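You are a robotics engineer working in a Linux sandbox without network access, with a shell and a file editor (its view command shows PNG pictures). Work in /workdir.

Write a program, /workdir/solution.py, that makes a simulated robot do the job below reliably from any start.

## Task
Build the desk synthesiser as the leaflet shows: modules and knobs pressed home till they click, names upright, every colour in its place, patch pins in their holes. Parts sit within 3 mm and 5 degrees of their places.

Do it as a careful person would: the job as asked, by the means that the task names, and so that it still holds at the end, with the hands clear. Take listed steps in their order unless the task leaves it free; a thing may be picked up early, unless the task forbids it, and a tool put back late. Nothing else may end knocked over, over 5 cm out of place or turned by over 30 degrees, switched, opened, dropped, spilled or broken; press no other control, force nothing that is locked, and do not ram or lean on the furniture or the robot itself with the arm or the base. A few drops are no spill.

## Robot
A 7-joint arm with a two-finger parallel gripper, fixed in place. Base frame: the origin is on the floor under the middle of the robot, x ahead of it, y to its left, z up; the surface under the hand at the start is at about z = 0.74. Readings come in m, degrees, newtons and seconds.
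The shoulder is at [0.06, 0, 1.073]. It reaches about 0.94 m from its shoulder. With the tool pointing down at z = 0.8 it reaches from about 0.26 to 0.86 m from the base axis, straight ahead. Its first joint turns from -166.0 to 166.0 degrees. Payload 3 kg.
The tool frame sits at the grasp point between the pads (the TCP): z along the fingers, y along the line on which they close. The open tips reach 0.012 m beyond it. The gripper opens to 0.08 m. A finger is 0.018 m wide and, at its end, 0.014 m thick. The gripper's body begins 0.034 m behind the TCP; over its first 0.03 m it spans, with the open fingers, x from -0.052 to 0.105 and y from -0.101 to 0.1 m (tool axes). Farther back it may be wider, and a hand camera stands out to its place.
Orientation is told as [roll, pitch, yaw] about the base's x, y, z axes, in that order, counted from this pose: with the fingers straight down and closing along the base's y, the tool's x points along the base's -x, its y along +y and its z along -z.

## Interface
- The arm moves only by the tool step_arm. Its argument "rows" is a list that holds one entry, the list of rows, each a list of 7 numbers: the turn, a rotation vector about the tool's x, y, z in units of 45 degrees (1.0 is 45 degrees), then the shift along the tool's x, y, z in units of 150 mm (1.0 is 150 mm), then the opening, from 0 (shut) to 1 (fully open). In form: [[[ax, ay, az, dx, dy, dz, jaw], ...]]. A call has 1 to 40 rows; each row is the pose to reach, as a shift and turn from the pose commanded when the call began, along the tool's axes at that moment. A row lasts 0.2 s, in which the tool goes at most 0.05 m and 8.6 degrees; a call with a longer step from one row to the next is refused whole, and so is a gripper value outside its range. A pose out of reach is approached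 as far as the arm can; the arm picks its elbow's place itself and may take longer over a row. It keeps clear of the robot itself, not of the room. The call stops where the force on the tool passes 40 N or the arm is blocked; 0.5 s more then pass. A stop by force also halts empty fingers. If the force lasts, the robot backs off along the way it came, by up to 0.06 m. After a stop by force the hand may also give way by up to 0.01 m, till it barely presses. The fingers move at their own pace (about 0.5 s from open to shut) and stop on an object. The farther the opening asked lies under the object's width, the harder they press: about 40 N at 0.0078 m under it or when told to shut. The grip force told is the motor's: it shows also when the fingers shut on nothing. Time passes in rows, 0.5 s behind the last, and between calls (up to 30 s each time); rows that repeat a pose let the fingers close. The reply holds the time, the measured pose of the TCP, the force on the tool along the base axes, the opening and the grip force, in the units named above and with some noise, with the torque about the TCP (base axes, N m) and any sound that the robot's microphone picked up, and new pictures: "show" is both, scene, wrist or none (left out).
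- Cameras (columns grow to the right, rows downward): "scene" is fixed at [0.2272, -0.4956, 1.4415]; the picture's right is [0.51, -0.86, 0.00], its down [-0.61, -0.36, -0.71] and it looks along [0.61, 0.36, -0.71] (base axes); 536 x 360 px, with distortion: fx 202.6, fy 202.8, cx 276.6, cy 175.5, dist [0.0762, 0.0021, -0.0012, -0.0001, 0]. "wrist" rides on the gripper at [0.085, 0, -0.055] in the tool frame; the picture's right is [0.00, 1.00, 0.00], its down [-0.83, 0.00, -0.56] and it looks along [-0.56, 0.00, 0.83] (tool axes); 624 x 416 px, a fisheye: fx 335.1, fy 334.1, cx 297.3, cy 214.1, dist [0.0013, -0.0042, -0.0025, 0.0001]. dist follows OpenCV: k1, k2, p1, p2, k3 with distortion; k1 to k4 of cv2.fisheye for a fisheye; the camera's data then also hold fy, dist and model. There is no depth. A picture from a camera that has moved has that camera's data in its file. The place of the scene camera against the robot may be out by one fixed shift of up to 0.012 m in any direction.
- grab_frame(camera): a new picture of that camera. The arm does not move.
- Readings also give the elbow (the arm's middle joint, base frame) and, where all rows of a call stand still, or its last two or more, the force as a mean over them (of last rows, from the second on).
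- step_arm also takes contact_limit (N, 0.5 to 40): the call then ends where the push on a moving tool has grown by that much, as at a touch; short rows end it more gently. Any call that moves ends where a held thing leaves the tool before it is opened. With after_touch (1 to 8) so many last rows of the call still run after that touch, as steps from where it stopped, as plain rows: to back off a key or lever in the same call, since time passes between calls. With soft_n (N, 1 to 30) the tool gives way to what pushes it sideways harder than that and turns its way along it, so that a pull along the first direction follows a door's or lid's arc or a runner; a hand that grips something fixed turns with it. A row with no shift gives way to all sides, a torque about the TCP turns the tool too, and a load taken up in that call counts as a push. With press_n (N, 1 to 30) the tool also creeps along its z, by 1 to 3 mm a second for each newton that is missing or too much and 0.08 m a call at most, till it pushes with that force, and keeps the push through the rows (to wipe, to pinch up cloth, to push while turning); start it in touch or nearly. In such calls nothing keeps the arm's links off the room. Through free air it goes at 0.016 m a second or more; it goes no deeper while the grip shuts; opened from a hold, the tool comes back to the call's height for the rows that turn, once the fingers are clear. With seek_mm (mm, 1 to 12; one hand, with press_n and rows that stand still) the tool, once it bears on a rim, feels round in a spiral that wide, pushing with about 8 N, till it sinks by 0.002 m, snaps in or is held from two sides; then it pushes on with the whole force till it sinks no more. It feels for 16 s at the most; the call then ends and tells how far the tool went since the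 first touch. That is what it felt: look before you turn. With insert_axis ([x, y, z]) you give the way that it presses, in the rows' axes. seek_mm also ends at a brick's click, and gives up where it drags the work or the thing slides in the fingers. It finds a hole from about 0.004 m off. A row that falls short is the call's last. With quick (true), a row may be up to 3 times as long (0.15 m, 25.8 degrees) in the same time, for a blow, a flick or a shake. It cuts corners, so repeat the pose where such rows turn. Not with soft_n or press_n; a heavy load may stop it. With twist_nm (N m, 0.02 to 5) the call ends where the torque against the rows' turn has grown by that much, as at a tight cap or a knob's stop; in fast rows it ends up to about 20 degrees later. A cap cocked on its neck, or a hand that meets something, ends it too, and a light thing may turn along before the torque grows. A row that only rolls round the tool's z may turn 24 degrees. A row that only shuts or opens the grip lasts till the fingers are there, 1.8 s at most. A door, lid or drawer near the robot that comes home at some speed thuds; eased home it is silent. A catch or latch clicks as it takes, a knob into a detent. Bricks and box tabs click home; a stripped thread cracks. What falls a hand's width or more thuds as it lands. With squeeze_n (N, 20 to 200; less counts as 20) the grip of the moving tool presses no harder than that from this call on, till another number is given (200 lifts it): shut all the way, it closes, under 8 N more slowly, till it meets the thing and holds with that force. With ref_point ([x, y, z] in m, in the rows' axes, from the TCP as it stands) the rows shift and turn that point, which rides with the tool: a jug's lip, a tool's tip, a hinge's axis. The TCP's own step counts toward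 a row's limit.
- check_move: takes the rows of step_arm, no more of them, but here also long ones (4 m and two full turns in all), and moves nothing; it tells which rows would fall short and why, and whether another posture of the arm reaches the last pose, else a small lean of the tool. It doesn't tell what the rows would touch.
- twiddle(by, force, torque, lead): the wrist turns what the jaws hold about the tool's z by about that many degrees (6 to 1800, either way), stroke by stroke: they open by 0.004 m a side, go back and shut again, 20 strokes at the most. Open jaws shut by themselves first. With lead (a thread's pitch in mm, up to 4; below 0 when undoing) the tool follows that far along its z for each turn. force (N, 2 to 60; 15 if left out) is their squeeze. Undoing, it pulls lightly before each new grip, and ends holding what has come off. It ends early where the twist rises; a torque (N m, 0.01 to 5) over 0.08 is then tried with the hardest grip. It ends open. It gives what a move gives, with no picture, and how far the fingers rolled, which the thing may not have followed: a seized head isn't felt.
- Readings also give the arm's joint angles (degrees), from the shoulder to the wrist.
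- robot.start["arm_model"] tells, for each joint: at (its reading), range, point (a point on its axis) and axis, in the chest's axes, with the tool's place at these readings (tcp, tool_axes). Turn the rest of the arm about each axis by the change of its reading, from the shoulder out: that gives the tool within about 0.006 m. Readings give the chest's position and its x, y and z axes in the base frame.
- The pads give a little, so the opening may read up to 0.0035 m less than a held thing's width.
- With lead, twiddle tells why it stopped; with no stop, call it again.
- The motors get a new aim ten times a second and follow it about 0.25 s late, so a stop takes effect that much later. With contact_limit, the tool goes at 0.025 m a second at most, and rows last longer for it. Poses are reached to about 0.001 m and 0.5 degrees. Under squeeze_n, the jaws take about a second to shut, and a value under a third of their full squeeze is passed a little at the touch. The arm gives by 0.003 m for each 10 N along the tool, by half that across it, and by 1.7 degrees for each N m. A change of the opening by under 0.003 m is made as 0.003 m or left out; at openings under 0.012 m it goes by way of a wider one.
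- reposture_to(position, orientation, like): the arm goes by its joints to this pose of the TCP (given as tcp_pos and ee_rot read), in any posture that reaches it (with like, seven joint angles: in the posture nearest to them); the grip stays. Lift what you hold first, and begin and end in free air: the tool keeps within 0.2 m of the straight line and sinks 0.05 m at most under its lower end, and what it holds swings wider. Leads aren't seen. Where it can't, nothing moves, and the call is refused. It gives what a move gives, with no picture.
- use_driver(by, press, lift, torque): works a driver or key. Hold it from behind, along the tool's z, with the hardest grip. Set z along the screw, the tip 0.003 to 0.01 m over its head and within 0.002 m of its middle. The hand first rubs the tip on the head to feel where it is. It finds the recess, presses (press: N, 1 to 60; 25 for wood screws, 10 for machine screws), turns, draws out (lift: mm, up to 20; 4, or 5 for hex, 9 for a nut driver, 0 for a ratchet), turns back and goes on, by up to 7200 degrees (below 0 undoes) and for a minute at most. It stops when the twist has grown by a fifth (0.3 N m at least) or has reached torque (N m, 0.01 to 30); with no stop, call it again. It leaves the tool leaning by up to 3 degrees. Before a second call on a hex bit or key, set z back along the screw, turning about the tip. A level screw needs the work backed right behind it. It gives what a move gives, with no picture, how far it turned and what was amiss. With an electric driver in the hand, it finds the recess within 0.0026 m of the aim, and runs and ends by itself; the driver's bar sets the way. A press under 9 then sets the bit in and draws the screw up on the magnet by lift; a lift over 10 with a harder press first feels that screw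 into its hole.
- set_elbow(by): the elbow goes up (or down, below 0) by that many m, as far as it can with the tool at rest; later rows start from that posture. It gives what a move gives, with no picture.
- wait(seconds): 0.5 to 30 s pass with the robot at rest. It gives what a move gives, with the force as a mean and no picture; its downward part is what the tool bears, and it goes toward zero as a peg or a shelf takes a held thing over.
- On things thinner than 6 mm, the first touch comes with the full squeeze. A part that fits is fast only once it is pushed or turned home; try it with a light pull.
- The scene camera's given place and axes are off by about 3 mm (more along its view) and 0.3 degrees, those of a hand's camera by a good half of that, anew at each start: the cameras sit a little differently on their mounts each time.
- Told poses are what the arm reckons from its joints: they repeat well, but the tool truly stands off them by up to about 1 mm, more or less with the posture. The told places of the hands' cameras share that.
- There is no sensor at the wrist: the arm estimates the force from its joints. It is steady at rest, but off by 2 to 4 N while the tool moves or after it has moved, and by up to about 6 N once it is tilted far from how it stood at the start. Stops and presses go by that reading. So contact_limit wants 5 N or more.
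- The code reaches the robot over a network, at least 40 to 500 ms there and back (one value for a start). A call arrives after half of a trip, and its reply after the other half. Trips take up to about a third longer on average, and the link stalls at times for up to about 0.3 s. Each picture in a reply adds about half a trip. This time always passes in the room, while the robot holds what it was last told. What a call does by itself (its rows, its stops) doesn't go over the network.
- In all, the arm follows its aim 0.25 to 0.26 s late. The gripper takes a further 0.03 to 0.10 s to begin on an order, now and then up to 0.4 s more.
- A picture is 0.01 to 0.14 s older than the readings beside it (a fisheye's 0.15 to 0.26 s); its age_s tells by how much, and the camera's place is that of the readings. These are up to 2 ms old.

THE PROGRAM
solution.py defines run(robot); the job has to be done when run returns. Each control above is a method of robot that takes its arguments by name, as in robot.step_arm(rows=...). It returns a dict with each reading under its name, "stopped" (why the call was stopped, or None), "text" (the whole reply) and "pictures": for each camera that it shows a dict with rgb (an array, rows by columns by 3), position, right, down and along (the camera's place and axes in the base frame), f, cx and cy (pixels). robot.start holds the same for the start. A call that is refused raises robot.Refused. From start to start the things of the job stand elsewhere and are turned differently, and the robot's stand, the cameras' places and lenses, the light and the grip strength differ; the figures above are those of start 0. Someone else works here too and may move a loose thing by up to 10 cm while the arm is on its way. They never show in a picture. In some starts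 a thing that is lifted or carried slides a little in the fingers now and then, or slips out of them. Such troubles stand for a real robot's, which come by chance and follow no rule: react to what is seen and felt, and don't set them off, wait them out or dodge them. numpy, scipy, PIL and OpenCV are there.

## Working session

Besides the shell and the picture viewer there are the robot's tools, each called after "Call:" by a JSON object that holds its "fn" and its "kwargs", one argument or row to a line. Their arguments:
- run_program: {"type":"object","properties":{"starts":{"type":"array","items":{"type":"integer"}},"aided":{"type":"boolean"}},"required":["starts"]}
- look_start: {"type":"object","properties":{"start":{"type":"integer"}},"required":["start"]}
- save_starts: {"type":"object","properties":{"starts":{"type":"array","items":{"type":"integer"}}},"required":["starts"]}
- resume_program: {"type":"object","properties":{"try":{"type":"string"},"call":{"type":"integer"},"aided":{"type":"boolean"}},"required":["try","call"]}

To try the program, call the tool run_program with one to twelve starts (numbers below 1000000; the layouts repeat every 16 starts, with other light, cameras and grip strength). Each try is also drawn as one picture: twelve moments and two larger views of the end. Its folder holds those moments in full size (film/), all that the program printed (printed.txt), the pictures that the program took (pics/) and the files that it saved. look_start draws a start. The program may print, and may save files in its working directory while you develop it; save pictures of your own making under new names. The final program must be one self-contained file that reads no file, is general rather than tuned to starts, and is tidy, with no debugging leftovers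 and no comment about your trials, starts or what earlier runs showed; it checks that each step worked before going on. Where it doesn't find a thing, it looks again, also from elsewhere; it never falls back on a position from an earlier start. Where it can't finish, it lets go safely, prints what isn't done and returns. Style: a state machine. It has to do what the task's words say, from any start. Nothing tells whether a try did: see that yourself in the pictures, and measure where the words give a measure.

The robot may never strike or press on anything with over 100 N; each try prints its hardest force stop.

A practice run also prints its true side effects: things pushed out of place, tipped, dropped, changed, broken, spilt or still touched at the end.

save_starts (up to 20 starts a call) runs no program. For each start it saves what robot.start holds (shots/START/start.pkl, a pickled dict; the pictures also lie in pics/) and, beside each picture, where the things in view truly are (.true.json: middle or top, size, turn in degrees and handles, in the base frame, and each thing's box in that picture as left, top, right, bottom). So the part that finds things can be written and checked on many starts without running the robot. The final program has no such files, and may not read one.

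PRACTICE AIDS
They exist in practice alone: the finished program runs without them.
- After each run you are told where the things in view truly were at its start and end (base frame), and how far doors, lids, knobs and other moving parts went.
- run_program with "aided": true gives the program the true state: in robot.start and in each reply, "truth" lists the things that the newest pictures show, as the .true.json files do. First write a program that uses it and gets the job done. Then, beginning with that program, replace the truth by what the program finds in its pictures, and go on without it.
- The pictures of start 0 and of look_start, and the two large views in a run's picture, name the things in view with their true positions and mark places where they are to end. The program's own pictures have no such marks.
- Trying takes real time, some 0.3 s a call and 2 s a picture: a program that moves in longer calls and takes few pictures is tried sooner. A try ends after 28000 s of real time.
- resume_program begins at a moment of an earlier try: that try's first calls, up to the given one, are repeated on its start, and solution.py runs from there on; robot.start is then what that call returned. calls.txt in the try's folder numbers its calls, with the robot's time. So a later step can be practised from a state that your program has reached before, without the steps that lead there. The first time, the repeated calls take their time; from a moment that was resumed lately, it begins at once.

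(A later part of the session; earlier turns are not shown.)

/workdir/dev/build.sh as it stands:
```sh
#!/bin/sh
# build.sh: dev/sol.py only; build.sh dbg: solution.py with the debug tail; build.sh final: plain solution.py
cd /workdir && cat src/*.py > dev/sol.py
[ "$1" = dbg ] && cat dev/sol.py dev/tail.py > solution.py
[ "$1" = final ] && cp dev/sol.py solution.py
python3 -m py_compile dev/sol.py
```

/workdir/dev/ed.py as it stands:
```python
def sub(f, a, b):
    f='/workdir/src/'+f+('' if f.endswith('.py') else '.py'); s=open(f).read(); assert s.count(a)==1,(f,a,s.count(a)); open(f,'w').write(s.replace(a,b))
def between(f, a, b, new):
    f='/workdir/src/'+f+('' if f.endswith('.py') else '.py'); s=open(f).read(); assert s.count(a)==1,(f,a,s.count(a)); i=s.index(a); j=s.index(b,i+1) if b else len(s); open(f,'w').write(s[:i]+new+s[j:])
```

View /workdir/v/a.png

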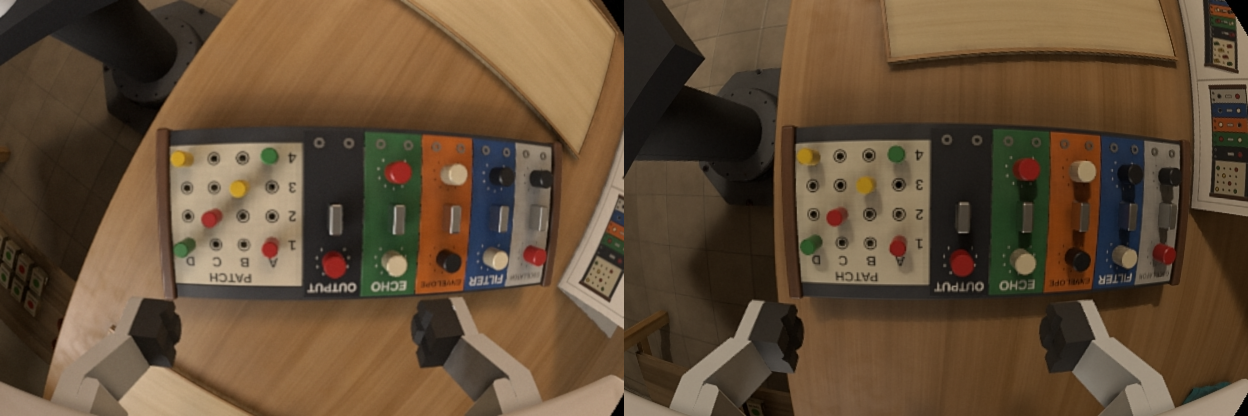

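```bash
cd /workdir && grep -n "def module_score" -A 32 src/35_parts.py && ls && wc -l solution.py && tail -5 solution.py
```

```text
213:def module_score(views, colour, rows, slack):
214-    """Rates these poses of a module by its edges, its panel's colour and its grey body."""
215-    points, first, second, boxes = MODULE_EDGES
216-    axes, edges = module_axes(rows), placed(rows, points)
217-    scores = []
218-    for view in views:
219-        cameras = (view.position - rows[:, None, :3]) @ axes
220-        rays = unit(cameras - points)
221-        faces = sum((rays * normal).sum(-1) > 0 for normal in (first, second)) * in_sight(points, cameras)
222-        normals = unit(np.cross(rays, np.cross(first, second)))
223-        normals *= np.sign((normals * (first + second)).sum(-1, keepdims=True))
224-        outward, turned = (0.002 + slack) * normals, axes.transpose(0, 2, 1)
225-        rim = (faces == 1) & (boxes < 2) & in_sight(points + outward - 0.1 * rays, cameras)
226-        spilt = (rim * sample(view.tint(colour), view.project(edges + outward @ turned))).sum(1) / (rim.sum(1) + 1)
227-        sharp = edge_score([view], edges, normals @ turned, slack, np.array([0.0, 1.0, 0.3])[faces])
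228-        solid = tint_score([view], placed(rows, CORE_POINTS), colour, 'grey')
229-        unseen = ramp(view.sees(edges).mean(1), 0.65, 0.3)
230-        scores.append(0.55 * sharp + 0.2 * solid - (0.3 if colour == 'silver' else 0.15) * spilt - 0.15 * unseen)
231-    panel = surface_score(views, rows, PANEL_POINTS, UP, colour)
232-    body = surface_score(views, rows, BODY_POINTS, BODY_NORMALS, colour)
233-    if colour == 'silver':
234-        mirroring = ramp(axes[:, 2, 2], 0.7, 0.4) * surface_score(views, rows, PANEL_POINTS, UP, 'dull')
235-        painted = np.max([panel, 0.8 * body, mirroring], 0)
236-    else:
237-        painted = panel - 0.72 * (colour != 'black') * body
238-    return np.mean(scores, 0) + 0.25 * painted - 0.03 * ramp(-axes[:, 2, 2], 0.0, 0.4)
239-
240-
241-def fit_module(views, colour, seeds, play):
242-    """The module of this colour that best explains the views within play of one of these poses."""
243-    def score(rows, slack):
244-        slant = np.hypot(rows[:, 4], 0.5 * wrap(rows[:, 5]))
245-        return module_score(views, colour, rows, slack) - 0.015 * ramp(slant, 0.0, 3.0)
__pycache__
dev
pics
runs
shots
solution.py
src
src_018
src_022
src_025
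src_026
src_029
src_031
src_036
start0
v
2451 solution.py
            print('The hand could not be drawn back.')


def run(robot):
    Job(robot).run()
```

```bash
cd /workdir/dev && python3 - <<'E'
from ed import *
sub('35_parts', '''    """Rates these poses of a module by its edges, its panel's colour and its grey body."""
''', '''    """Rates these poses of a module by its edges, its panel's colour and its grey body.

    A silver panel that stands on edge mirrors the desk, so it may also look dull.
    """
''')
E
cd /workdir && sh dev/build.sh final && python3 -c "import ast;ast.parse(open('solution.py').read());print('ok')" && diff <(cat src_036/*.py) <(cat src/*.py); grep -n "open(\|pickle\|np.load\|imread\|truth" solution.py; head -40 solution.py
```

```text
ok
918c918,921
<     """Rates these poses of a module by its edges, its panel's colour and its grey body."""
---
>     """Rates these poses of a module by its edges, its panel's colour and its grey body.
> 
>     A silver panel that stands on edge mirrors the desk, so it may also look dull.
>     """
"""Builds the desk synthesiser: modules into the case, knobs onto the shafts, pins into the holes.

Lengths are in metres and angles in degrees. The case's frame has x toward the patch panel and
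y toward the end where the names stand; a module's frame has y toward its name.
"""
import itertools
import math
from dataclasses import dataclass, replace
from functools import cached_property

import cv2
import numpy as np
from scipy import ndimage
from scipy.optimize import least_squares
from scipy.spatial.transform import Rotation

UP = np.array([0.0, 0.0, 1.0])

# The leaflet: modules from left to right with their upper and lower knobs, then the pins.
MODULES = (('oscillator', 'silver', ('red', 'black')),
           ('filter', 'blue', ('cream', 'black')),
           ('envelope', 'orange', ('black', 'cream')),
           ('echo', 'green', ('cream', 'red')),
           ('output', 'black', ('red',)))
PINS = (('red', 'A1'), ('red', 'C2'), ('yellow', 'B3'), ('yellow', 'D4'),
        ('green', 'D1'), ('green', 'A4'))

# Heights above the floor.
DESK = 0.740
BOARD = DESK + 0.006
RIM = DESK + 0.009
BLOCK = DESK + 0.021
PATCH_PANEL = DESK + 0.040
MODULE_PANEL = DESK + 0.042

# Sizes of the parts, and the places in the case's frame.
CASE_HALF = np.array([0.180, 0.070])
MODULE_HALF = np.array([0.0225, 0.064])
MODULE_HEIGHT = 0.028
TAB_HALF = np.array([0.0045, 0.011])
```

Call:
{"fn": "run_program", "kwargs": {
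  "starts": [178,179,180,181,182,183,184,185,186,187,188,189]
}}

```text
start 178: the program ran to its end; ended at 930 s after 412 calls; force stops 0; side effects: none; picture: runs/037_start178/film.png
truly, at the start (base frame, m): synthesiser case middle [0.44, 0.305, 0.762], turned -122.0 degrees; patch pin middle [0.745, 0.259, 0.746], turned 27.0 degrees; patch pin middle [0.805, 0.057, 0.746], turned 130.0 degrees; patch pin middle [0.761, -0.039, 0.746], turned 85.0 degrees; patch pin middle [0.761, 0.196, 0.746], turned -73.0 degrees; patch pin middle [0.817, 0.1, 0.753], turned 67.0 degrees; patch pin middle [0.695, 0.194, 0.755], turned 150.0 degrees; oscillator module middle [0.301, 0.565, 0.769], turned -48.0 degrees; filter module middle [0.241, 0.408, 0.769], turned -48.0 degrees; envelope module middle [0.25, 0.62, 0.769], turned -48.0 degrees; echo module middle [0.177, 0.49, 0.769], turned -167.0 degrees; output module middle [0.351, 0.509, 0.769], turned -48.0 degrees; round knob middle [0.556, 0.041, 0.754], turned -174.0 degrees; round knob middle [0.587, -0.075, 0.748], turned -27.0 degrees; round knob middle [0.644, -0.073, 0.754], turned 97.0 degrees; round knob middle [0.66, 0.111, 0.754], turned 165.0 degrees
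truly, at the end (base frame, m): synthesiser case middle [0.439, 0.306, 0.762], turned -122.0 degrees; patch pin middle [0.411, 0.22, 0.783], turned -180.0 degrees; patch pin middle [0.369, 0.195, 0.783], turned -169.0 degrees; patch pin middle [0.321, 0.199, 0.783], turned -166.0 degrees; patch pin middle [0.362, 0.225, 0.783], turned 160.0 degrees; patch pin middle [0.376, 0.164, 0.783], turned -137.0 degrees; patch pin middle [0.355, 0.254, 0.783], turned -90.0 degrees; oscillator module middle [0.515, 0.426, 0.777], turned -122.0 degrees; filter module middle [0.491, 0.387, 0.777], turned -122.0 degrees; envelope module middle [0.466, 0.348, 0.777], turned -122.0 degrees; echo module middle [0.442, 0.309, 0.777], turned -122.0 degrees; output module middle [0.417, 0.27, 0.777], turned -122.0 degrees; round knob middle [0.446, 0.252, 0.793], turned -167.0 degrees; round knob middle [0.495, 0.33, 0.793], turned -73.0 degrees; round knob middle [0.437, 0.366, 0.793], turned 118.0 degrees; round knob middle [0.486, 0.444, 0.793], turned 128.0 degrees

start 179: the program ran to its end; ended at 986 s after 406 calls; force stops 0; side effects: none; picture: runs/037_start179/film.png
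truly, at the start (base frame, m): synthesiser case middle [0.504, 0.364, 0.762], turned 134.0 degrees; patch pin middle [0.757, 0.251, 0.754], turned 139.0 degrees; patch pin middle [0.785, 0.073, 0.746], turned 160.0 degrees; patch pin middle [0.711, 0.07, 0.752], turned -62.0 degrees; patch pin middle [0.743, 0.306, 0.746], turned 36.0 degrees; patch pin middle [0.785, 0.17, 0.764], turned -45.0 degrees; patch pin middle [0.823, 0.252, 0.746], turned 1.0 degrees; oscillator module middle [0.279, 0.626, 0.769], turned -45.0 degrees; filter module middle [0.226, 0.467, 0.769], turned -45.0 degrees; envelope module middle [0.226, 0.679, 0.769], turned -45.0 degrees; echo module middle [0.158, 0.547, 0.769], turned 82.0 degrees; output module middle [0.332, 0.573, 0.769], turned -45.0 degrees; round knob middle [0.505, 0.19, 0.748], turned -142.0 degrees; round knob middle [0.842, 0.176, 0.748], turned 98.0 degrees; round knob middle [0.62, -0.001, 0.754], turned 57.0 degrees; round knob middle [0.545, 0.174, 0.748], turned -112.0 degrees
truly, at the end (base frame, m): synthesiser case middle [0.504, 0.364, 0.762], turned 134.0 degrees; patch pin middle [0.413, 0.46, 0.783], turned 89.0 degrees; patch pin middle [0.428, 0.413, 0.783], turned -166.0 degrees; patch pin middle [0.429, 0.506, 0.783], turned -61.0 degrees; patch pin middle [0.444, 0.459, 0.783], turned -78.0 degrees; patch pin middle [0.382, 0.46, 0.783], turned 59.0 degrees; patch pin middle [0.475, 0.458, 0.783], turned -110.0 degrees; oscillator module middle [0.602, 0.262, 0.777], turned 134.0 degrees; filter module middle [0.57, 0.295, 0.777], turned 134.0 degrees; envelope module middle [0.538, 0.328, 0.777], turned 134.0 degrees; echo module middle [0.506, 0.361, 0.777], turned 134.0 degrees; output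 module middle [0.475, 0.395, 0.777], turned 134.0 degrees; round knob middle [0.531, 0.385, 0.793], turned -143.0 degrees; round knob middle [0.595, 0.318, 0.793], turned 97.0 degrees; round knob middle [0.545, 0.271, 0.793], turned 55.0 degrees; round knob middle [0.514, 0.305, 0.793], turned -114.0 degrees

start 180: the program ran to its end; ended at 1454 s after 551 calls; force stops 0; side effects: none; picture: runs/037_start180/film.png
truly, at the start (base frame, m): synthesiser case middle [0.494, 0.369, 0.762], turned -44.0 degrees; patch pin middle [0.718, 0.28, 0.752], turned 135.0 degrees; patch pin middle [0.788, 0.076, 0.746], turned -144.0 degrees; patch pin middle [0.73, 0.173, 0.752], turned 57.0 degrees; patch pin middle [0.707, 0.445, 0.746], turned 37.0 degrees; patch pin middle [0.848, 0.213, 0.752], turned 37.0 degrees; patch pin middle [0.733, 0.327, 0.756], turned -146.0 degrees; oscillator module middle [0.315, 0.661, 0.769], turned -45.0 degrees; filter module middle [0.262, 0.502, 0.769], turned -45.0 degrees; envelope module middle [0.262, 0.714, 0.769], turned -45.0 degrees; echo module middle [0.161, 0.571, 0.769], turned 14.0 degrees; output module middle [0.368, 0.608, 0.769], turned -45.0 degrees; round knob middle [0.646, 0.204, 0.754], turned -10.0 degrees; round knob middle [0.668, 0.124, 0.754], turned 45.0 degrees; round knob middle [0.672, 0.068, 0.754], turned 88.0 degrees; round knob middle [0.504, 0.182, 0.748], turned 170.0 degrees
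truly, at the end (base frame, m): synthesiser case middle [0.494, 0.369, 0.762], turned -44.0 degrees; patch pin middle [0.589, 0.278, 0.783], turned -116.0 degrees; patch pin middle [0.573, 0.324, 0.783], turned -144.0 degrees; patch pin middle [0.558, 0.277, 0.783], turned 166.0 degrees; patch pin middle [0.575, 0.231, 0.783], turned -105.0 degrees; patch pin middle [0.62, 0.278, 0.783], turned -117.0 degrees; patch pin middle [0.527, 0.277, 0.783], turned -120.0 degrees; oscillator module middle [0.391, 0.467, 0.777], turned -43.0 degrees; filter module middle [0.425, 0.435, 0.777], turned -43.0 degrees; envelope module middle [0.458, 0.403, 0.777], turned -44.0 degrees; echo module middle [0.491, 0.372, 0.777], turned -44.0 degrees; output module middle [0.525, 0.34, 0.777], turned -44.0 degrees; round knob middle [0.415, 0.492, 0.793], turned -12.0 degrees; round knob middle [0.401, 0.41, 0.793], turned 46.0 degrees; round knob middle [0.435, 0.379, 0.793], turned 64.0 degrees; round knob middle [0.481, 0.428, 0.793], turned 169.0 degrees
truly, parts that move: kitchen scale tare button slides from 0 (shut) to 2 (open) mm: -0 at the start, -0 to -0 on the way, -0 at the end; heated propagator warmth selector turns from 0 (shut) to 150 (open) degrees: 0 at the start, 0 to 0 on the way, 0 at the end
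Not done: the upper knob of the echo module.

start 181: the program ran to its end; ended at 1098 s after 412 calls; force stops 0; side effects: none; picture: runs/037_start181/film.png
truly, at the start (base frame, m): synthesiser case middle [0.481, 0.347, 0.762], turned 69.0 degrees; patch pin middle [0.734, 0.297, 0.746], turned -174.0 degrees; patch pin middle [0.855, 0.085, 0.746], turned 135.0 degrees; patch pin middle [0.81, 0.052, 0.746], turned -18.0 degrees; patch pin middle [0.703, 0.261, 0.746], turned 84.0 degrees; patch pin middle [0.822, 0.252, 0.746], turned -117.0 degrees; oscillator module middle [0.32, 0.597, 0.769], turned -43.0 degrees; filter module middle [0.273, 0.436, 0.769], turned -43.0 degrees; envelope module middle [0.265, 0.648, 0.769], turned -43.0 degrees; echo module middle [0.186, 0.507, 0.769], turned -46.0 degrees; output module middle [0.375, 0.546, 0.769], turned -43.0 degrees; round knob middle [0.501, 0.085, 0.748], turned -30.0 degrees; round knob middle [0.654, 0.059, 0.754], turned 155.0 degrees; round knob middle [0.703, -0.099, 0.748], turned -123.0 degrees; round knob middle [0.59, 0.18, 0.748], turned -27.0 degrees; round knob middle [0.691, 0.021, 0.754], turned 118.0 degrees
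truly, at the end (base frame, m): synthesiser case middle [0.482, 0.347, 0.762], turned 69.0 degrees; patch pin middle [0.493, 0.436, 0.783], turned 56.0 degrees; patch pin middle [0.53, 0.47, 0.783], turned -130.0 degrees; patch pin middle [0.579, 0.474, 0.783], turned 144.0 degrees; patch pin middle [0.543, 0.441, 0.783], turned -130.0 degrees; patch pin middle [0.555, 0.413, 0.783], turned -42.0 degrees; patch pin middle [0.517, 0.498, 0.783], turned 40.0 degrees; oscillator module middle [0.43, 0.214, 0.777], turned 69.0 degrees; filter module middle [0.447, 0.257, 0.777], turned 69.0 degrees; envelope module middle [0.463, 0.3, 0.777], turned 69.0 degrees; echo module middle [0.48, 0.343, 0.777], turned 69.0 degrees; output module middle [0.497, 0.386, 0.777], turned 69.0 degrees; round knob middle [0.398, 0.227, 0.793], turned -33.0 degrees; round knob middle [0.461, 0.202, 0.793], turned 152.0 degrees; round knob middle [0.495, 0.288, 0.793], turned -84.0 degrees; round knob middle [0.432, 0.312, 0.793], turned -28.0 degrees

start 182: the program ran to its end; ended at 1045 s after 443 calls; force stops 0; side effects: none; picture: runs/037_start182/film.png
truly, at the start (base frame, m): synthesiser case middle [0.443, 0.308, 0.762], turned -46.0 degrees; patch pin middle [0.722, 0.238, 0.746], turned -109.0 degrees; patch pin middle [0.785, 0.06, 0.746], turned -3.0 degrees; patch pin middle [0.719, 0.04, 0.746], turned 166.0 degrees; patch pin middle [0.673, 0.239, 0.754], turned 70.0 degrees; patch pin middle [0.799, 0.19, 0.746], turned 10.0 degrees; patch pin middle [0.625, 0.3, 0.746], turned -161.0 degrees; oscillator module middle [0.264, 0.606, 0.769], turned -45.0 degrees; filter module middle [0.211, 0.447, 0.769], turned -45.0 degrees;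 envelope module middle [0.211, 0.659, 0.769], turned -45.0 degrees; echo module middle [0.118, 0.541, 0.77], turned -100.0 degrees; output module middle [0.317, 0.553, 0.769], turned -45.0 degrees; round knob middle [0.616, 0.1, 0.754], turned -168.0 degrees; round knob middle [0.598, 0.053, 0.754], turned 45.0 degrees; round knob middle [0.527, -0.016, 0.748], turned 57.0 degrees; round knob middle [0.447, 0.096, 0.748], turned -146.0 degrees
truly, at the end (base frame, m): synthesiser case middle [0.442, 0.308, 0.762], turned -45.0 degrees; patch pin middle [0.534, 0.213, 0.783], turned -62.0 degrees; patch pin middle [0.52, 0.26, 0.783], turned -169.0 degrees; patch pin middle [0.503, 0.214, 0.783], turned 46.0 degrees; patch pin middle [0.518, 0.167, 0.783], turned -114.0 degrees; patch pin middle [0.566, 0.213, 0.783], turned -88.0 degrees; patch pin middle [0.472, 0.214, 0.783], turned 63.0 degrees; oscillator module middle [0.343, 0.409, 0.777], turned -46.0 degrees; filter module middle [0.375, 0.376, 0.777], turned -46.0 degrees; envelope module middle [0.407, 0.343, 0.777], turned -45.0 degrees; echo module middle [0.44, 0.31, 0.777], turned -45.0 degrees; output module middle [0.472, 0.278, 0.777], turned -46.0 degrees; round knob middle [0.367, 0.433, 0.793], turned -166.0 degrees; round knob middle [0.318, 0.385, 0.793], turned 44.0 degrees; round knob middle [0.383, 0.319, 0.793], turned 62.0 degrees; round knob middle [0.351, 0.352, 0.793], turned -147.0 degrees
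truly, parts that move: kitchen scale tare button slides from 0 (shut) to 2 (open) mm: -0 at the start, -0 to -0 on the way, -0 at the end

start 183: the program ran to its end; ended at 977 s after 430 calls; force stops 1, the hardest at 40 N; side effects: none; picture: runs/037_start183/film.png
truly, at the start (base frame, m): synthesiser case middle [0.309, 0.431, 0.762], turned 51.0 degrees; patch pin middle [0.581, 0.285, 0.752], turned 135.0 degrees; patch pin middle [0.66, 0.068, 0.746], turned 122.0 degrees; patch pin middle [0.658, 0.142, 0.756], turned 151.0 degrees; patch pin middle [0.546, 0.396, 0.746], turned -8.0 degrees; patch pin middle [0.679, 0.205, 0.764], turned -45.0 degrees; patch pin middle [0.506, 0.367, 0.746], turned 136.0 degrees; oscillator module middle [0.202, 0.7, 0.769], turned -44.0 degrees; filter module middle [0.151, 0.54, 0.769], turned -44.0 degrees; envelope module middle [0.148, 0.752, 0.769], turned -44.0 degrees; echo module middle [0.042, 0.622, 0.769], turned -41.0 degrees; output module middle [0.256, 0.647, 0.769], turned -44.0 degrees; round knob middle [0.446, 0.098, 0.754], turned 29.0 degrees; round knob middle [0.532, 0.036, 0.754], turned 163.0 degrees; round knob middle [0.732, 0.17, 0.748], turned 37.0 degrees; round knob middle [0.451, 0.219, 0.748], turned -6.0 degrees
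truly, at the end (base frame, m): synthesiser case middle [0.308, 0.431, 0.762], turned 51.0 degrees; patch pin middle [0.39, 0.533, 0.783], turned -111.0 degrees; patch pin middle [0.347, 0.513, 0.783], turned -84.0 degrees; patch pin middle [0.395, 0.503, 0.783], turned 171.0 degrees; patch pin middle [0.439, 0.524, 0.783], turned -97.0 degrees; patch pin middle [0.388, 0.565, 0.783], turned -24.0 degrees; patch pin middle [0.397, 0.472, 0.783], turned -144.0 degrees; oscillator module middle [0.22, 0.32, 0.777], turned 51.0 degrees; filter module middle [0.249, 0.356, 0.777], turned 52.0 degrees; envelope module middle [0.277, 0.392, 0.777], turned 51.0 degrees; echo module middle [0.306, 0.428, 0.777], turned 51.0 degrees; output module middle [0.335, 0.463, 0.777], turned 51.0 degrees; round knob middle [0.193, 0.341, 0.793], turned 34.0 degrees; round knob middle [0.246, 0.299, 0.793], turned 168.0 degrees; round knob middle [0.222, 0.377, 0.793], turned -57.0 degrees; round knob middle [0.251, 0.413, 0.793], turned -11.0 degrees

start 184: the program ran to its end; ended at 1003 s after 391 calls; force stops 0; side effects: none; picture: runs/037_start184/film.png
truly, at the start (base frame, m): synthesiser case middle [0.481, 0.405, 0.762], turned -102.0 degrees; patch pin middle [0.752, 0.343, 0.746], turned 115.0 degrees; patch pin middle [0.732, 0.147, 0.752], turned -94.0 degrees; patch pin middle [0.699, 0.351, 0.746], turned -28.0 degrees; patch pin middle [0.82, 0.205, 0.764], turned -45.0 degrees; patch pin middle [0.737, 0.386, 0.746], turned -63.0 degrees; oscillator module middle [0.335, 0.683, 0.769], turned -46.0 degrees; filter module middle [0.28, 0.525, 0.769], turned -46.0 degrees; envelope module middle [0.283, 0.737, 0.769], turned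 -46.0 degrees; echo module middle [0.175, 0.632, 0.769], turned -46.0 degrees; output module middle [0.387, 0.629, 0.769], turned -46.0 degrees; round knob middle [0.663, 0.174, 0.754], turned 69.0 degrees; round knob middle [0.689, 0.119, 0.754], turned 99.0 degrees; round knob middle [0.651, 0.0, 0.748], turned 97.0 degrees; round knob middle [0.633, 0.159, 0.754], turned 45.0 degrees; round knob middle [0.633, 0.088, 0.754], turned 45.0 degrees
truly, at the end (base frame, m): synthesiser case middle [0.481, 0.404, 0.762], turned -102.0 degrees; patch pin middle [0.484, 0.313, 0.783], turned -87.0 degrees; patch pin middle [0.453, 0.275, 0.783], turned -177.0 degrees; patch pin middle [0.436, 0.302, 0.783], turned -149.0 degrees; patch pin middle [0.405, 0.263, 0.783], turned 56.0 degrees; patch pin middle [0.47, 0.249, 0.783], turned -168.0 degrees; patch pin middle [0.419, 0.328, 0.783], turned 33.0 degrees; oscillator module middle [0.511, 0.543, 0.777], turned -102.0 degrees; filter module middle [0.501, 0.498, 0.777], turned -102.0 degrees; envelope module middle [0.491, 0.453, 0.777], turned -102.0 degrees; echo module middle [0.482, 0.408, 0.777], turned -102.0 degrees; output module middle [0.472, 0.363, 0.777], turned -102.0 degrees; round knob middle [0.448, 0.415, 0.793], turned 72.0 degrees; round knob middle [0.468, 0.505, 0.793], turned 113.0 degrees; round knob middle [0.534, 0.491, 0.793], turned 125.0 degrees; round knob middle [0.524, 0.446, 0.793], turned 47.0 degrees

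start 185: the program ran to its end; ended at 940 s after 398 calls; force stops 0; side effects: none; picture: runs/037_start185/film.png
truly, at the start (base frame, m): synthesiser case middle [0.685, -0.069, 0.762], turned 8.0 degrees; patch pin middle [0.836, -0.379, 0.746], turned -9.0 degrees; patch pin middle [0.725, -0.385, 0.764], turned -90.0 degrees; patch pin middle [0.665, -0.454, 0.746], turned -87.0 degrees; patch pin middle [0.86, -0.269, 0.746], turned -92.0 degrees; patch pin middle [0.655, -0.318, 0.752], turned -172.0 degrees; patch pin middle [0.8, -0.332, 0.752], turned -6.0 degrees; oscillator module middle [0.74, 0.295, 0.769], turned -90.0 degrees; filter module middle [0.653, 0.094, 0.763], turned 124.0 degrees; envelope module middle [0.74, 0.37, 0.769], turned -90.0 degrees; echo module middle [0.585, 0.346, 0.769], turned -88.0 degrees; output module middle [0.74, 0.22, 0.769], turned -90.0 degrees; round knob middle [0.61, -0.204, 0.748], turned 7.0 degrees; round knob middle [0.627, -0.355, 0.754], turned -171.0 degrees; round knob middle [0.56, -0.385, 0.754], turned 0.0 degrees; round knob middle [0.535, -0.203, 0.748], turned -7.0 degrees
truly, at the end (base frame, m): synthesiser case middle [0.685, -0.07, 0.762], turned 8.0 degrees; patch pin middle [0.816, -0.052, 0.783], turned 76.0 degrees; patch pin middle [0.769, -0.037, 0.783], turned -97.0 degrees; patch pin middle [0.843, -0.093, 0.783], turned 114.0 degrees; patch pin middle [0.797, -0.076, 0.783], turned -172.0 degrees; patch pin middle [0.834, -0.028, 0.783], turned -13.0 degrees; patch pin middle [0.778, -0.102, 0.783], turned 115.0 degrees; oscillator module middle [0.544, -0.089, 0.777], turned 8.0 degrees; filter module middle [0.59, -0.082, 0.777], turned 8.0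 degrees; envelope module middle [0.636, -0.076, 0.777], turned 8.0 degrees; echo module middle [0.681, -0.07, 0.777], turned 8.0 degrees; output module middle [0.727, -0.064, 0.777], turned 8.0 degrees; round knob middle [0.686, -0.104, 0.793], turned 14.0 degrees; round knob middle [0.549, -0.122, 0.793], turned 156.0 degrees; round knob middle [0.64, -0.11, 0.793], turned -37.0 degrees; round knob middle [0.631, -0.043, 0.793], turned 0.0 degrees

start 186: the program ran to its end; ended at 862 s after 370 calls; force stops 0; side effects: none; picture: runs/037_start186/film.png
truly, at the start (base frame, m): synthesiser case middle [0.441, 0.335, 0.762], turned -50.0 degrees; patch pin middle [0.788, 0.249, 0.746], turned 93.0 degrees; patch pin middle [0.732, 0.263, 0.746], turned -178.0 degrees; patch pin middle [0.75, 0.134, 0.764], turned -45.0 degrees; patch pin middle [0.661, 0.315, 0.746], turned 0.0 degrees; oscillator module middle [0.252, 0.599, 0.769], turned -48.0 degrees; filter module middle [0.192, 0.443, 0.769], turned -48.0 degrees; envelope module middle [0.201, 0.655, 0.769], turned -48.0 degrees; echo module middle [0.127, 0.503, 0.769], turned 157.0 degrees; output module middle [0.303, 0.544, 0.769], turned -48.0 degrees; round knob middle [0.49, 0.125, 0.748], turned 128.0 degrees; round knob middle [0.598, 0.053, 0.754], turned 45.0 degrees; round knob middle [0.598, -0.018, 0.754], turned 45.0 degrees; round knob middle [0.447, 0.082, 0.748], turned 88.0 degrees; round knob middle [0.574, 0.014, 0.754], turned 13.0 degrees; round knob middle [0.533, 0.121, 0.748], turned 40.0 degrees
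truly, at the end (base frame, m): synthesiser case middle [0.44, 0.334, 0.762], turned -49.0 degrees; patch pin middle [0.514, 0.281, 0.783], turned 117.0 degrees; patch pin middle [0.526, 0.234, 0.783], turned -156.0 degrees; patch pin middle [0.507, 0.188, 0.783], turned -137.0 degrees; patch pin middle [0.495, 0.236, 0.783], turned 106.0 degrees; patch pin middle [0.558, 0.232, 0.783], turned -124.0 degrees; patch pin middle [0.465, 0.239, 0.783], turned 87.0 degrees; oscillator module middle [0.348, 0.442, 0.777], turned -50.0 degrees; filter module middle [0.378, 0.407, 0.777], turned -49.0 degrees; envelope module middle [0.408, 0.372, 0.777], turned -49.0 degrees; echo module middle [0.438, 0.337, 0.777], turned -49.0 degrees; output module middle [0.468, 0.302, 0.777], turned -49.0 degrees; round knob middle [0.412, 0.315, 0.793], turned 129.0 degrees; round knob middle [0.322, 0.42, 0.793], turned 41.0 degrees; round knob middle [0.463, 0.36, 0.793], turned 40.0 degrees; round knob middle [0.433, 0.394, 0.793], turned 83.0 degrees

start 187: the program ran to its end; ended at 989 s after 390 calls; force stops 0; side effects: none; picture: runs/037_start187/film.png
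truly, at the start (base frame, m): synthesiser case middle [0.576, 0.376, 0.762], turned 52.0 degrees; patch pin middle [0.761, 0.342, 0.746], turned -163.0 degrees; patch pin middle [0.857, 0.116, 0.752], turned -136.0 degrees; patch pin middle [0.836, 0.144, 0.752], turned 49.0 degrees; patch pin middle [0.772, 0.221, 0.746], turned 142.0 degrees; patch pin middle [0.809, 0.075, 0.752], turned -60.0 degrees; patch pin middle [0.779, 0.287, 0.746], turned -112.0 degrees; oscillator module middle [0.448, 0.641, 0.769], turned -35.0 degrees; filter module middle [0.422, 0.475, 0.769], turned -35.0 degrees; envelope module middle [0.387, 0.684, 0.769], turned -35.0 degrees; echo module middle [0.332, 0.543, 0.769], turned -122.0 degrees; output module middle [0.509, 0.598, 0.769], turned -35.0 degrees; round knob middle [0.698, 0.199, 0.748], turned 35.0 degrees; round knob middle [0.774, 0.088, 0.754], turned 45.0 degrees; round knob middle [0.772, -0.011, 0.754], turned -35.0 degrees; round knob middle [0.813, 0.174, 0.754], turned 145.0 degrees
truly, at the end (base frame, m): synthesiser case middle [0.576, 0.377, 0.762], turned 52.0 degrees; patch pin middle [0.659, 0.481, 0.783], turned -173.0 degrees; patch pin middle [0.614, 0.46, 0.783], turned -14.0 degrees; patch pin middle [0.663, 0.449, 0.783], turned 83.0 degrees; patch pin middle [0.707, 0.47, 0.783], turned 97.0 degrees; patch pin middle [0.666, 0.419, 0.783], turned -122.0 degrees; patch pin middle [0.655, 0.512, 0.783], turned -67.0 degrees; oscillator module middle [0.488, 0.266, 0.777], turned 51.0 degrees; filter module middle [0.517, 0.302, 0.777], turned 51.0 degrees; envelope module middle [0.545, 0.338, 0.777], turned 51.0 degrees; echo module middle [0.574, 0.374, 0.777], turned 51.0 degrees;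 output module middle [0.603, 0.41, 0.777], turned 52.0 degrees; round knob middle [0.462, 0.287, 0.793], turned 36.0 degrees; round knob middle [0.543, 0.281, 0.793], turned 52.0 degrees; round knob middle [0.547, 0.395, 0.793], turned 7.0 degrees; round knob middle [0.519, 0.359, 0.793], turned 108.0 degrees

start 188: the program ran to its end; ended at 1017 s after 398 calls; force stops 2, the hardest at 40 N; side effects: none; picture: runs/037_start188/film.png
truly, at the start (base frame, m): synthesiser case middle [0.519, 0.405, 0.762], turned -46.0 degrees; patch pin middle [0.706, 0.432, 0.746], turned -73.0 degrees; patch pin middle [0.823, 0.123, 0.756], turned -75.0 degrees; patch pin middle [0.75, 0.205, 0.764], turned -45.0 degrees; patch pin middle [0.803, 0.324, 0.746], turned 25.0 degrees; patch pin middle [0.82, 0.278, 0.746], turned 17.0 degrees; oscillator module middle [0.32, 0.671, 0.769], turned -46.0 degrees; filter module middle [0.265, 0.513, 0.769], turned -46.0 degrees; envelope module middle [0.268, 0.725, 0.769], turned -46.0 degrees; echo module middle [0.203, 0.598, 0.769], turned -139.0 degrees; output module middle [0.372, 0.618, 0.769], turned -46.0 degrees; round knob middle [0.562, 0.197, 0.748], turned 57.0 degrees; round knob middle [0.666, 0.137, 0.754], turned 129.0 degrees; round knob middle [0.669, 0.023, 0.754], turned -44.0 degrees; round knob middle [0.626, 0.215, 0.748], turned 27.0 degrees; round knob middle [0.633, 0.088, 0.754], turned 45.0 degrees
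truly, at the end (base frame, m): synthesiser case middle [0.519, 0.405, 0.762], turned -46.0 degrees; patch pin middle [0.595, 0.357, 0.783], turned 160.0 degrees; patch pin middle [0.61, 0.31, 0.783], turned 149.0 degrees; patch pin middle [0.579, 0.311, 0.783], turned -46.0 degrees; patch pin middle [0.594, 0.263, 0.783], turned 90.0 degrees; patch pin middle [0.549, 0.311, 0.783], turned 104.0 degrees; patch pin middle [0.642, 0.309, 0.783], turned -170.0 degrees; oscillator module middle [0.42, 0.507, 0.777], turned -46.0 degrees; filter module middle [0.452, 0.474, 0.777], turned -46.0 degrees; envelope module middle [0.484, 0.441, 0.777], turned -46.0 degrees; echo module middle [0.516, 0.408, 0.777], turned -46.0 degrees; output module middle [0.548, 0.375, 0.777], turned -46.0 degrees; round knob middle [0.445, 0.531, 0.793], turned 65.0 degrees; round knob middle [0.509, 0.464, 0.793], turned 127.0 degrees; round knob middle [0.54, 0.431, 0.793], turned -110.0 degrees; round knob middle [0.428, 0.45, 0.793], turned 72.0 degrees
truly, parts that move: heated propagator warmth selector turns from 0 (shut) to 150 (open) degrees: 0 at the start, 0 to 0 on the way, 0 at the end

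start 189: the program ran to its end; ended at 989 s after 406 calls; force stops 0; side effects: none; picture: runs/037_start189/film.png
truly, at the start (base frame, m): synthesiser case middle [0.565, 0.35, 0.762], turned -44.0 degrees; patch pin middle [0.872, 0.261, 0.746], turned 53.0 degrees; patch pin middle [0.845, 0.099, 0.75], turned 50.0 degrees; patch pin middle [0.785, 0.17, 0.764], turned -45.0 degrees; patch pin middle [0.744, 0.352, 0.746], turned -85.0 degrees; patch pin middle [0.69, 0.013, 0.752], turned 100.0 degrees; patch pin middle [0.842, 0.319, 0.746], turned 147.0 degrees; oscillator module middle [0.35, 0.626, 0.769], turned -45.0 degrees; filter module middle [0.297, 0.467, 0.769], turned -45.0 degrees; envelope module middle [0.297, 0.679, 0.769], turned -45.0 degrees; echo module middle [0.233, 0.537, 0.769], turned -63.0 degrees; output module middle [0.403, 0.573, 0.769], turned -45.0 degrees; round knob middle [0.673, 0.159, 0.754], turned 114.0 degrees; round knob middle [0.704, 0.088, 0.754], turned 45.0 degrees; round knob middle [0.906, 0.131, 0.748], turned -137.0 degrees; round knob middle [0.576, 0.195, 0.748], turned 114.0 degrees
truly, at the end (base frame, m): synthesiser case middle [0.564, 0.348, 0.762], turned -43.0 degrees; patch pin middle [0.643, 0.304, 0.783], turned -139.0 degrees; patch pin middle [0.66, 0.258, 0.783], turned -179.0 degrees; patch pin middle [0.629, 0.258, 0.783], turned -43.0 degrees; patch pin middle [0.646, 0.211, 0.783], turned -118.0 degrees; patch pin middle [0.598, 0.255, 0.783], turned 150.0 degrees; patch pin middle [0.691, 0.259, 0.783], turned -149.0 degrees; oscillator module middle [0.461, 0.446, 0.777], turned -43.0 degrees; filter module middle [0.494, 0.414, 0.777], turned -43.0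 degrees; envelope module middle [0.528, 0.383, 0.777], turned -43.0 degrees; echo module middle [0.561, 0.351, 0.777], turned -43.0 degrees; output module middle [0.595, 0.32, 0.777], turned -43.0 degrees; round knob middle [0.538, 0.326, 0.793], turned 114.0 degrees; round knob middle [0.471, 0.389, 0.793], turned 47.0 degrees; round knob middle [0.517, 0.439, 0.793], turned 18.0 degrees; round knob middle [0.551, 0.407, 0.793], turned 121.0 degrees
```

```bash
cd /workdir && cat runs/037_start180/printed.txt; ls runs/037_start180; ls runs/037_start180/pics | wc -l; ls dev
```

```text
Not done: the upper knob of the echo module.
calls.txt
film
film.png
pics
printed.txt
solution.py
460
__pycache__
a.py
build.sh
cal.pkl
cc005.pkl
data.py
dev_chart.py
dr.py
drop_tail.py
ds.py
e1.py
e2.py
e3.py
e4.py
ed.py
el_tail.py
fs.py
fs2.py
fs3.py
fs4.py
geo.py
gt6.pkl
ins.py
keep018.py
kin.py
lg.sh
lib0.py
m1.py
m2.py
m6.py
m7.py
mis_tail.py
mkres.py
mont.py
parts.pkl
rp.py
sc152.py
sol.py
stops.sh
t1.py
t2.py
t3.py
t4.py
t5.py
t6.py
t_bias.py
t_bore.py
t_cal.py
t_cal2.py
t_case.py
t_chart.py
t_chart2.py
t_chart3.py
t_cmd.py
t_col.py
t_edge.py
t_f.py
t_f2.py
t_f3.py
t_f4.py
t_f5.py
t_ins.py
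t_joint.py
t_kind.py
t_kind2.py
t_link.py
t_m10.py
t_m11.py
t_m6a.py
t_m6b.py
t_m6c.py
t_m7.py
t_m8.py
t_m9.py
t_mod.py
t_or.py
t_p1.py
t_p64.py
t_p64b.py
t_p64c.py
t_parts.py
t_pin.py
t_plan.py
t_reach.py
t_reg.py
t_room.py
t_room2.py
t_room3.py
t_room4.py
t_small.py
t_survey.py
t_sw.py
t_tray.py
t_tray2.py
t_unk.py
tail.py
tray.pkl
tray2.pkl
var.py
```

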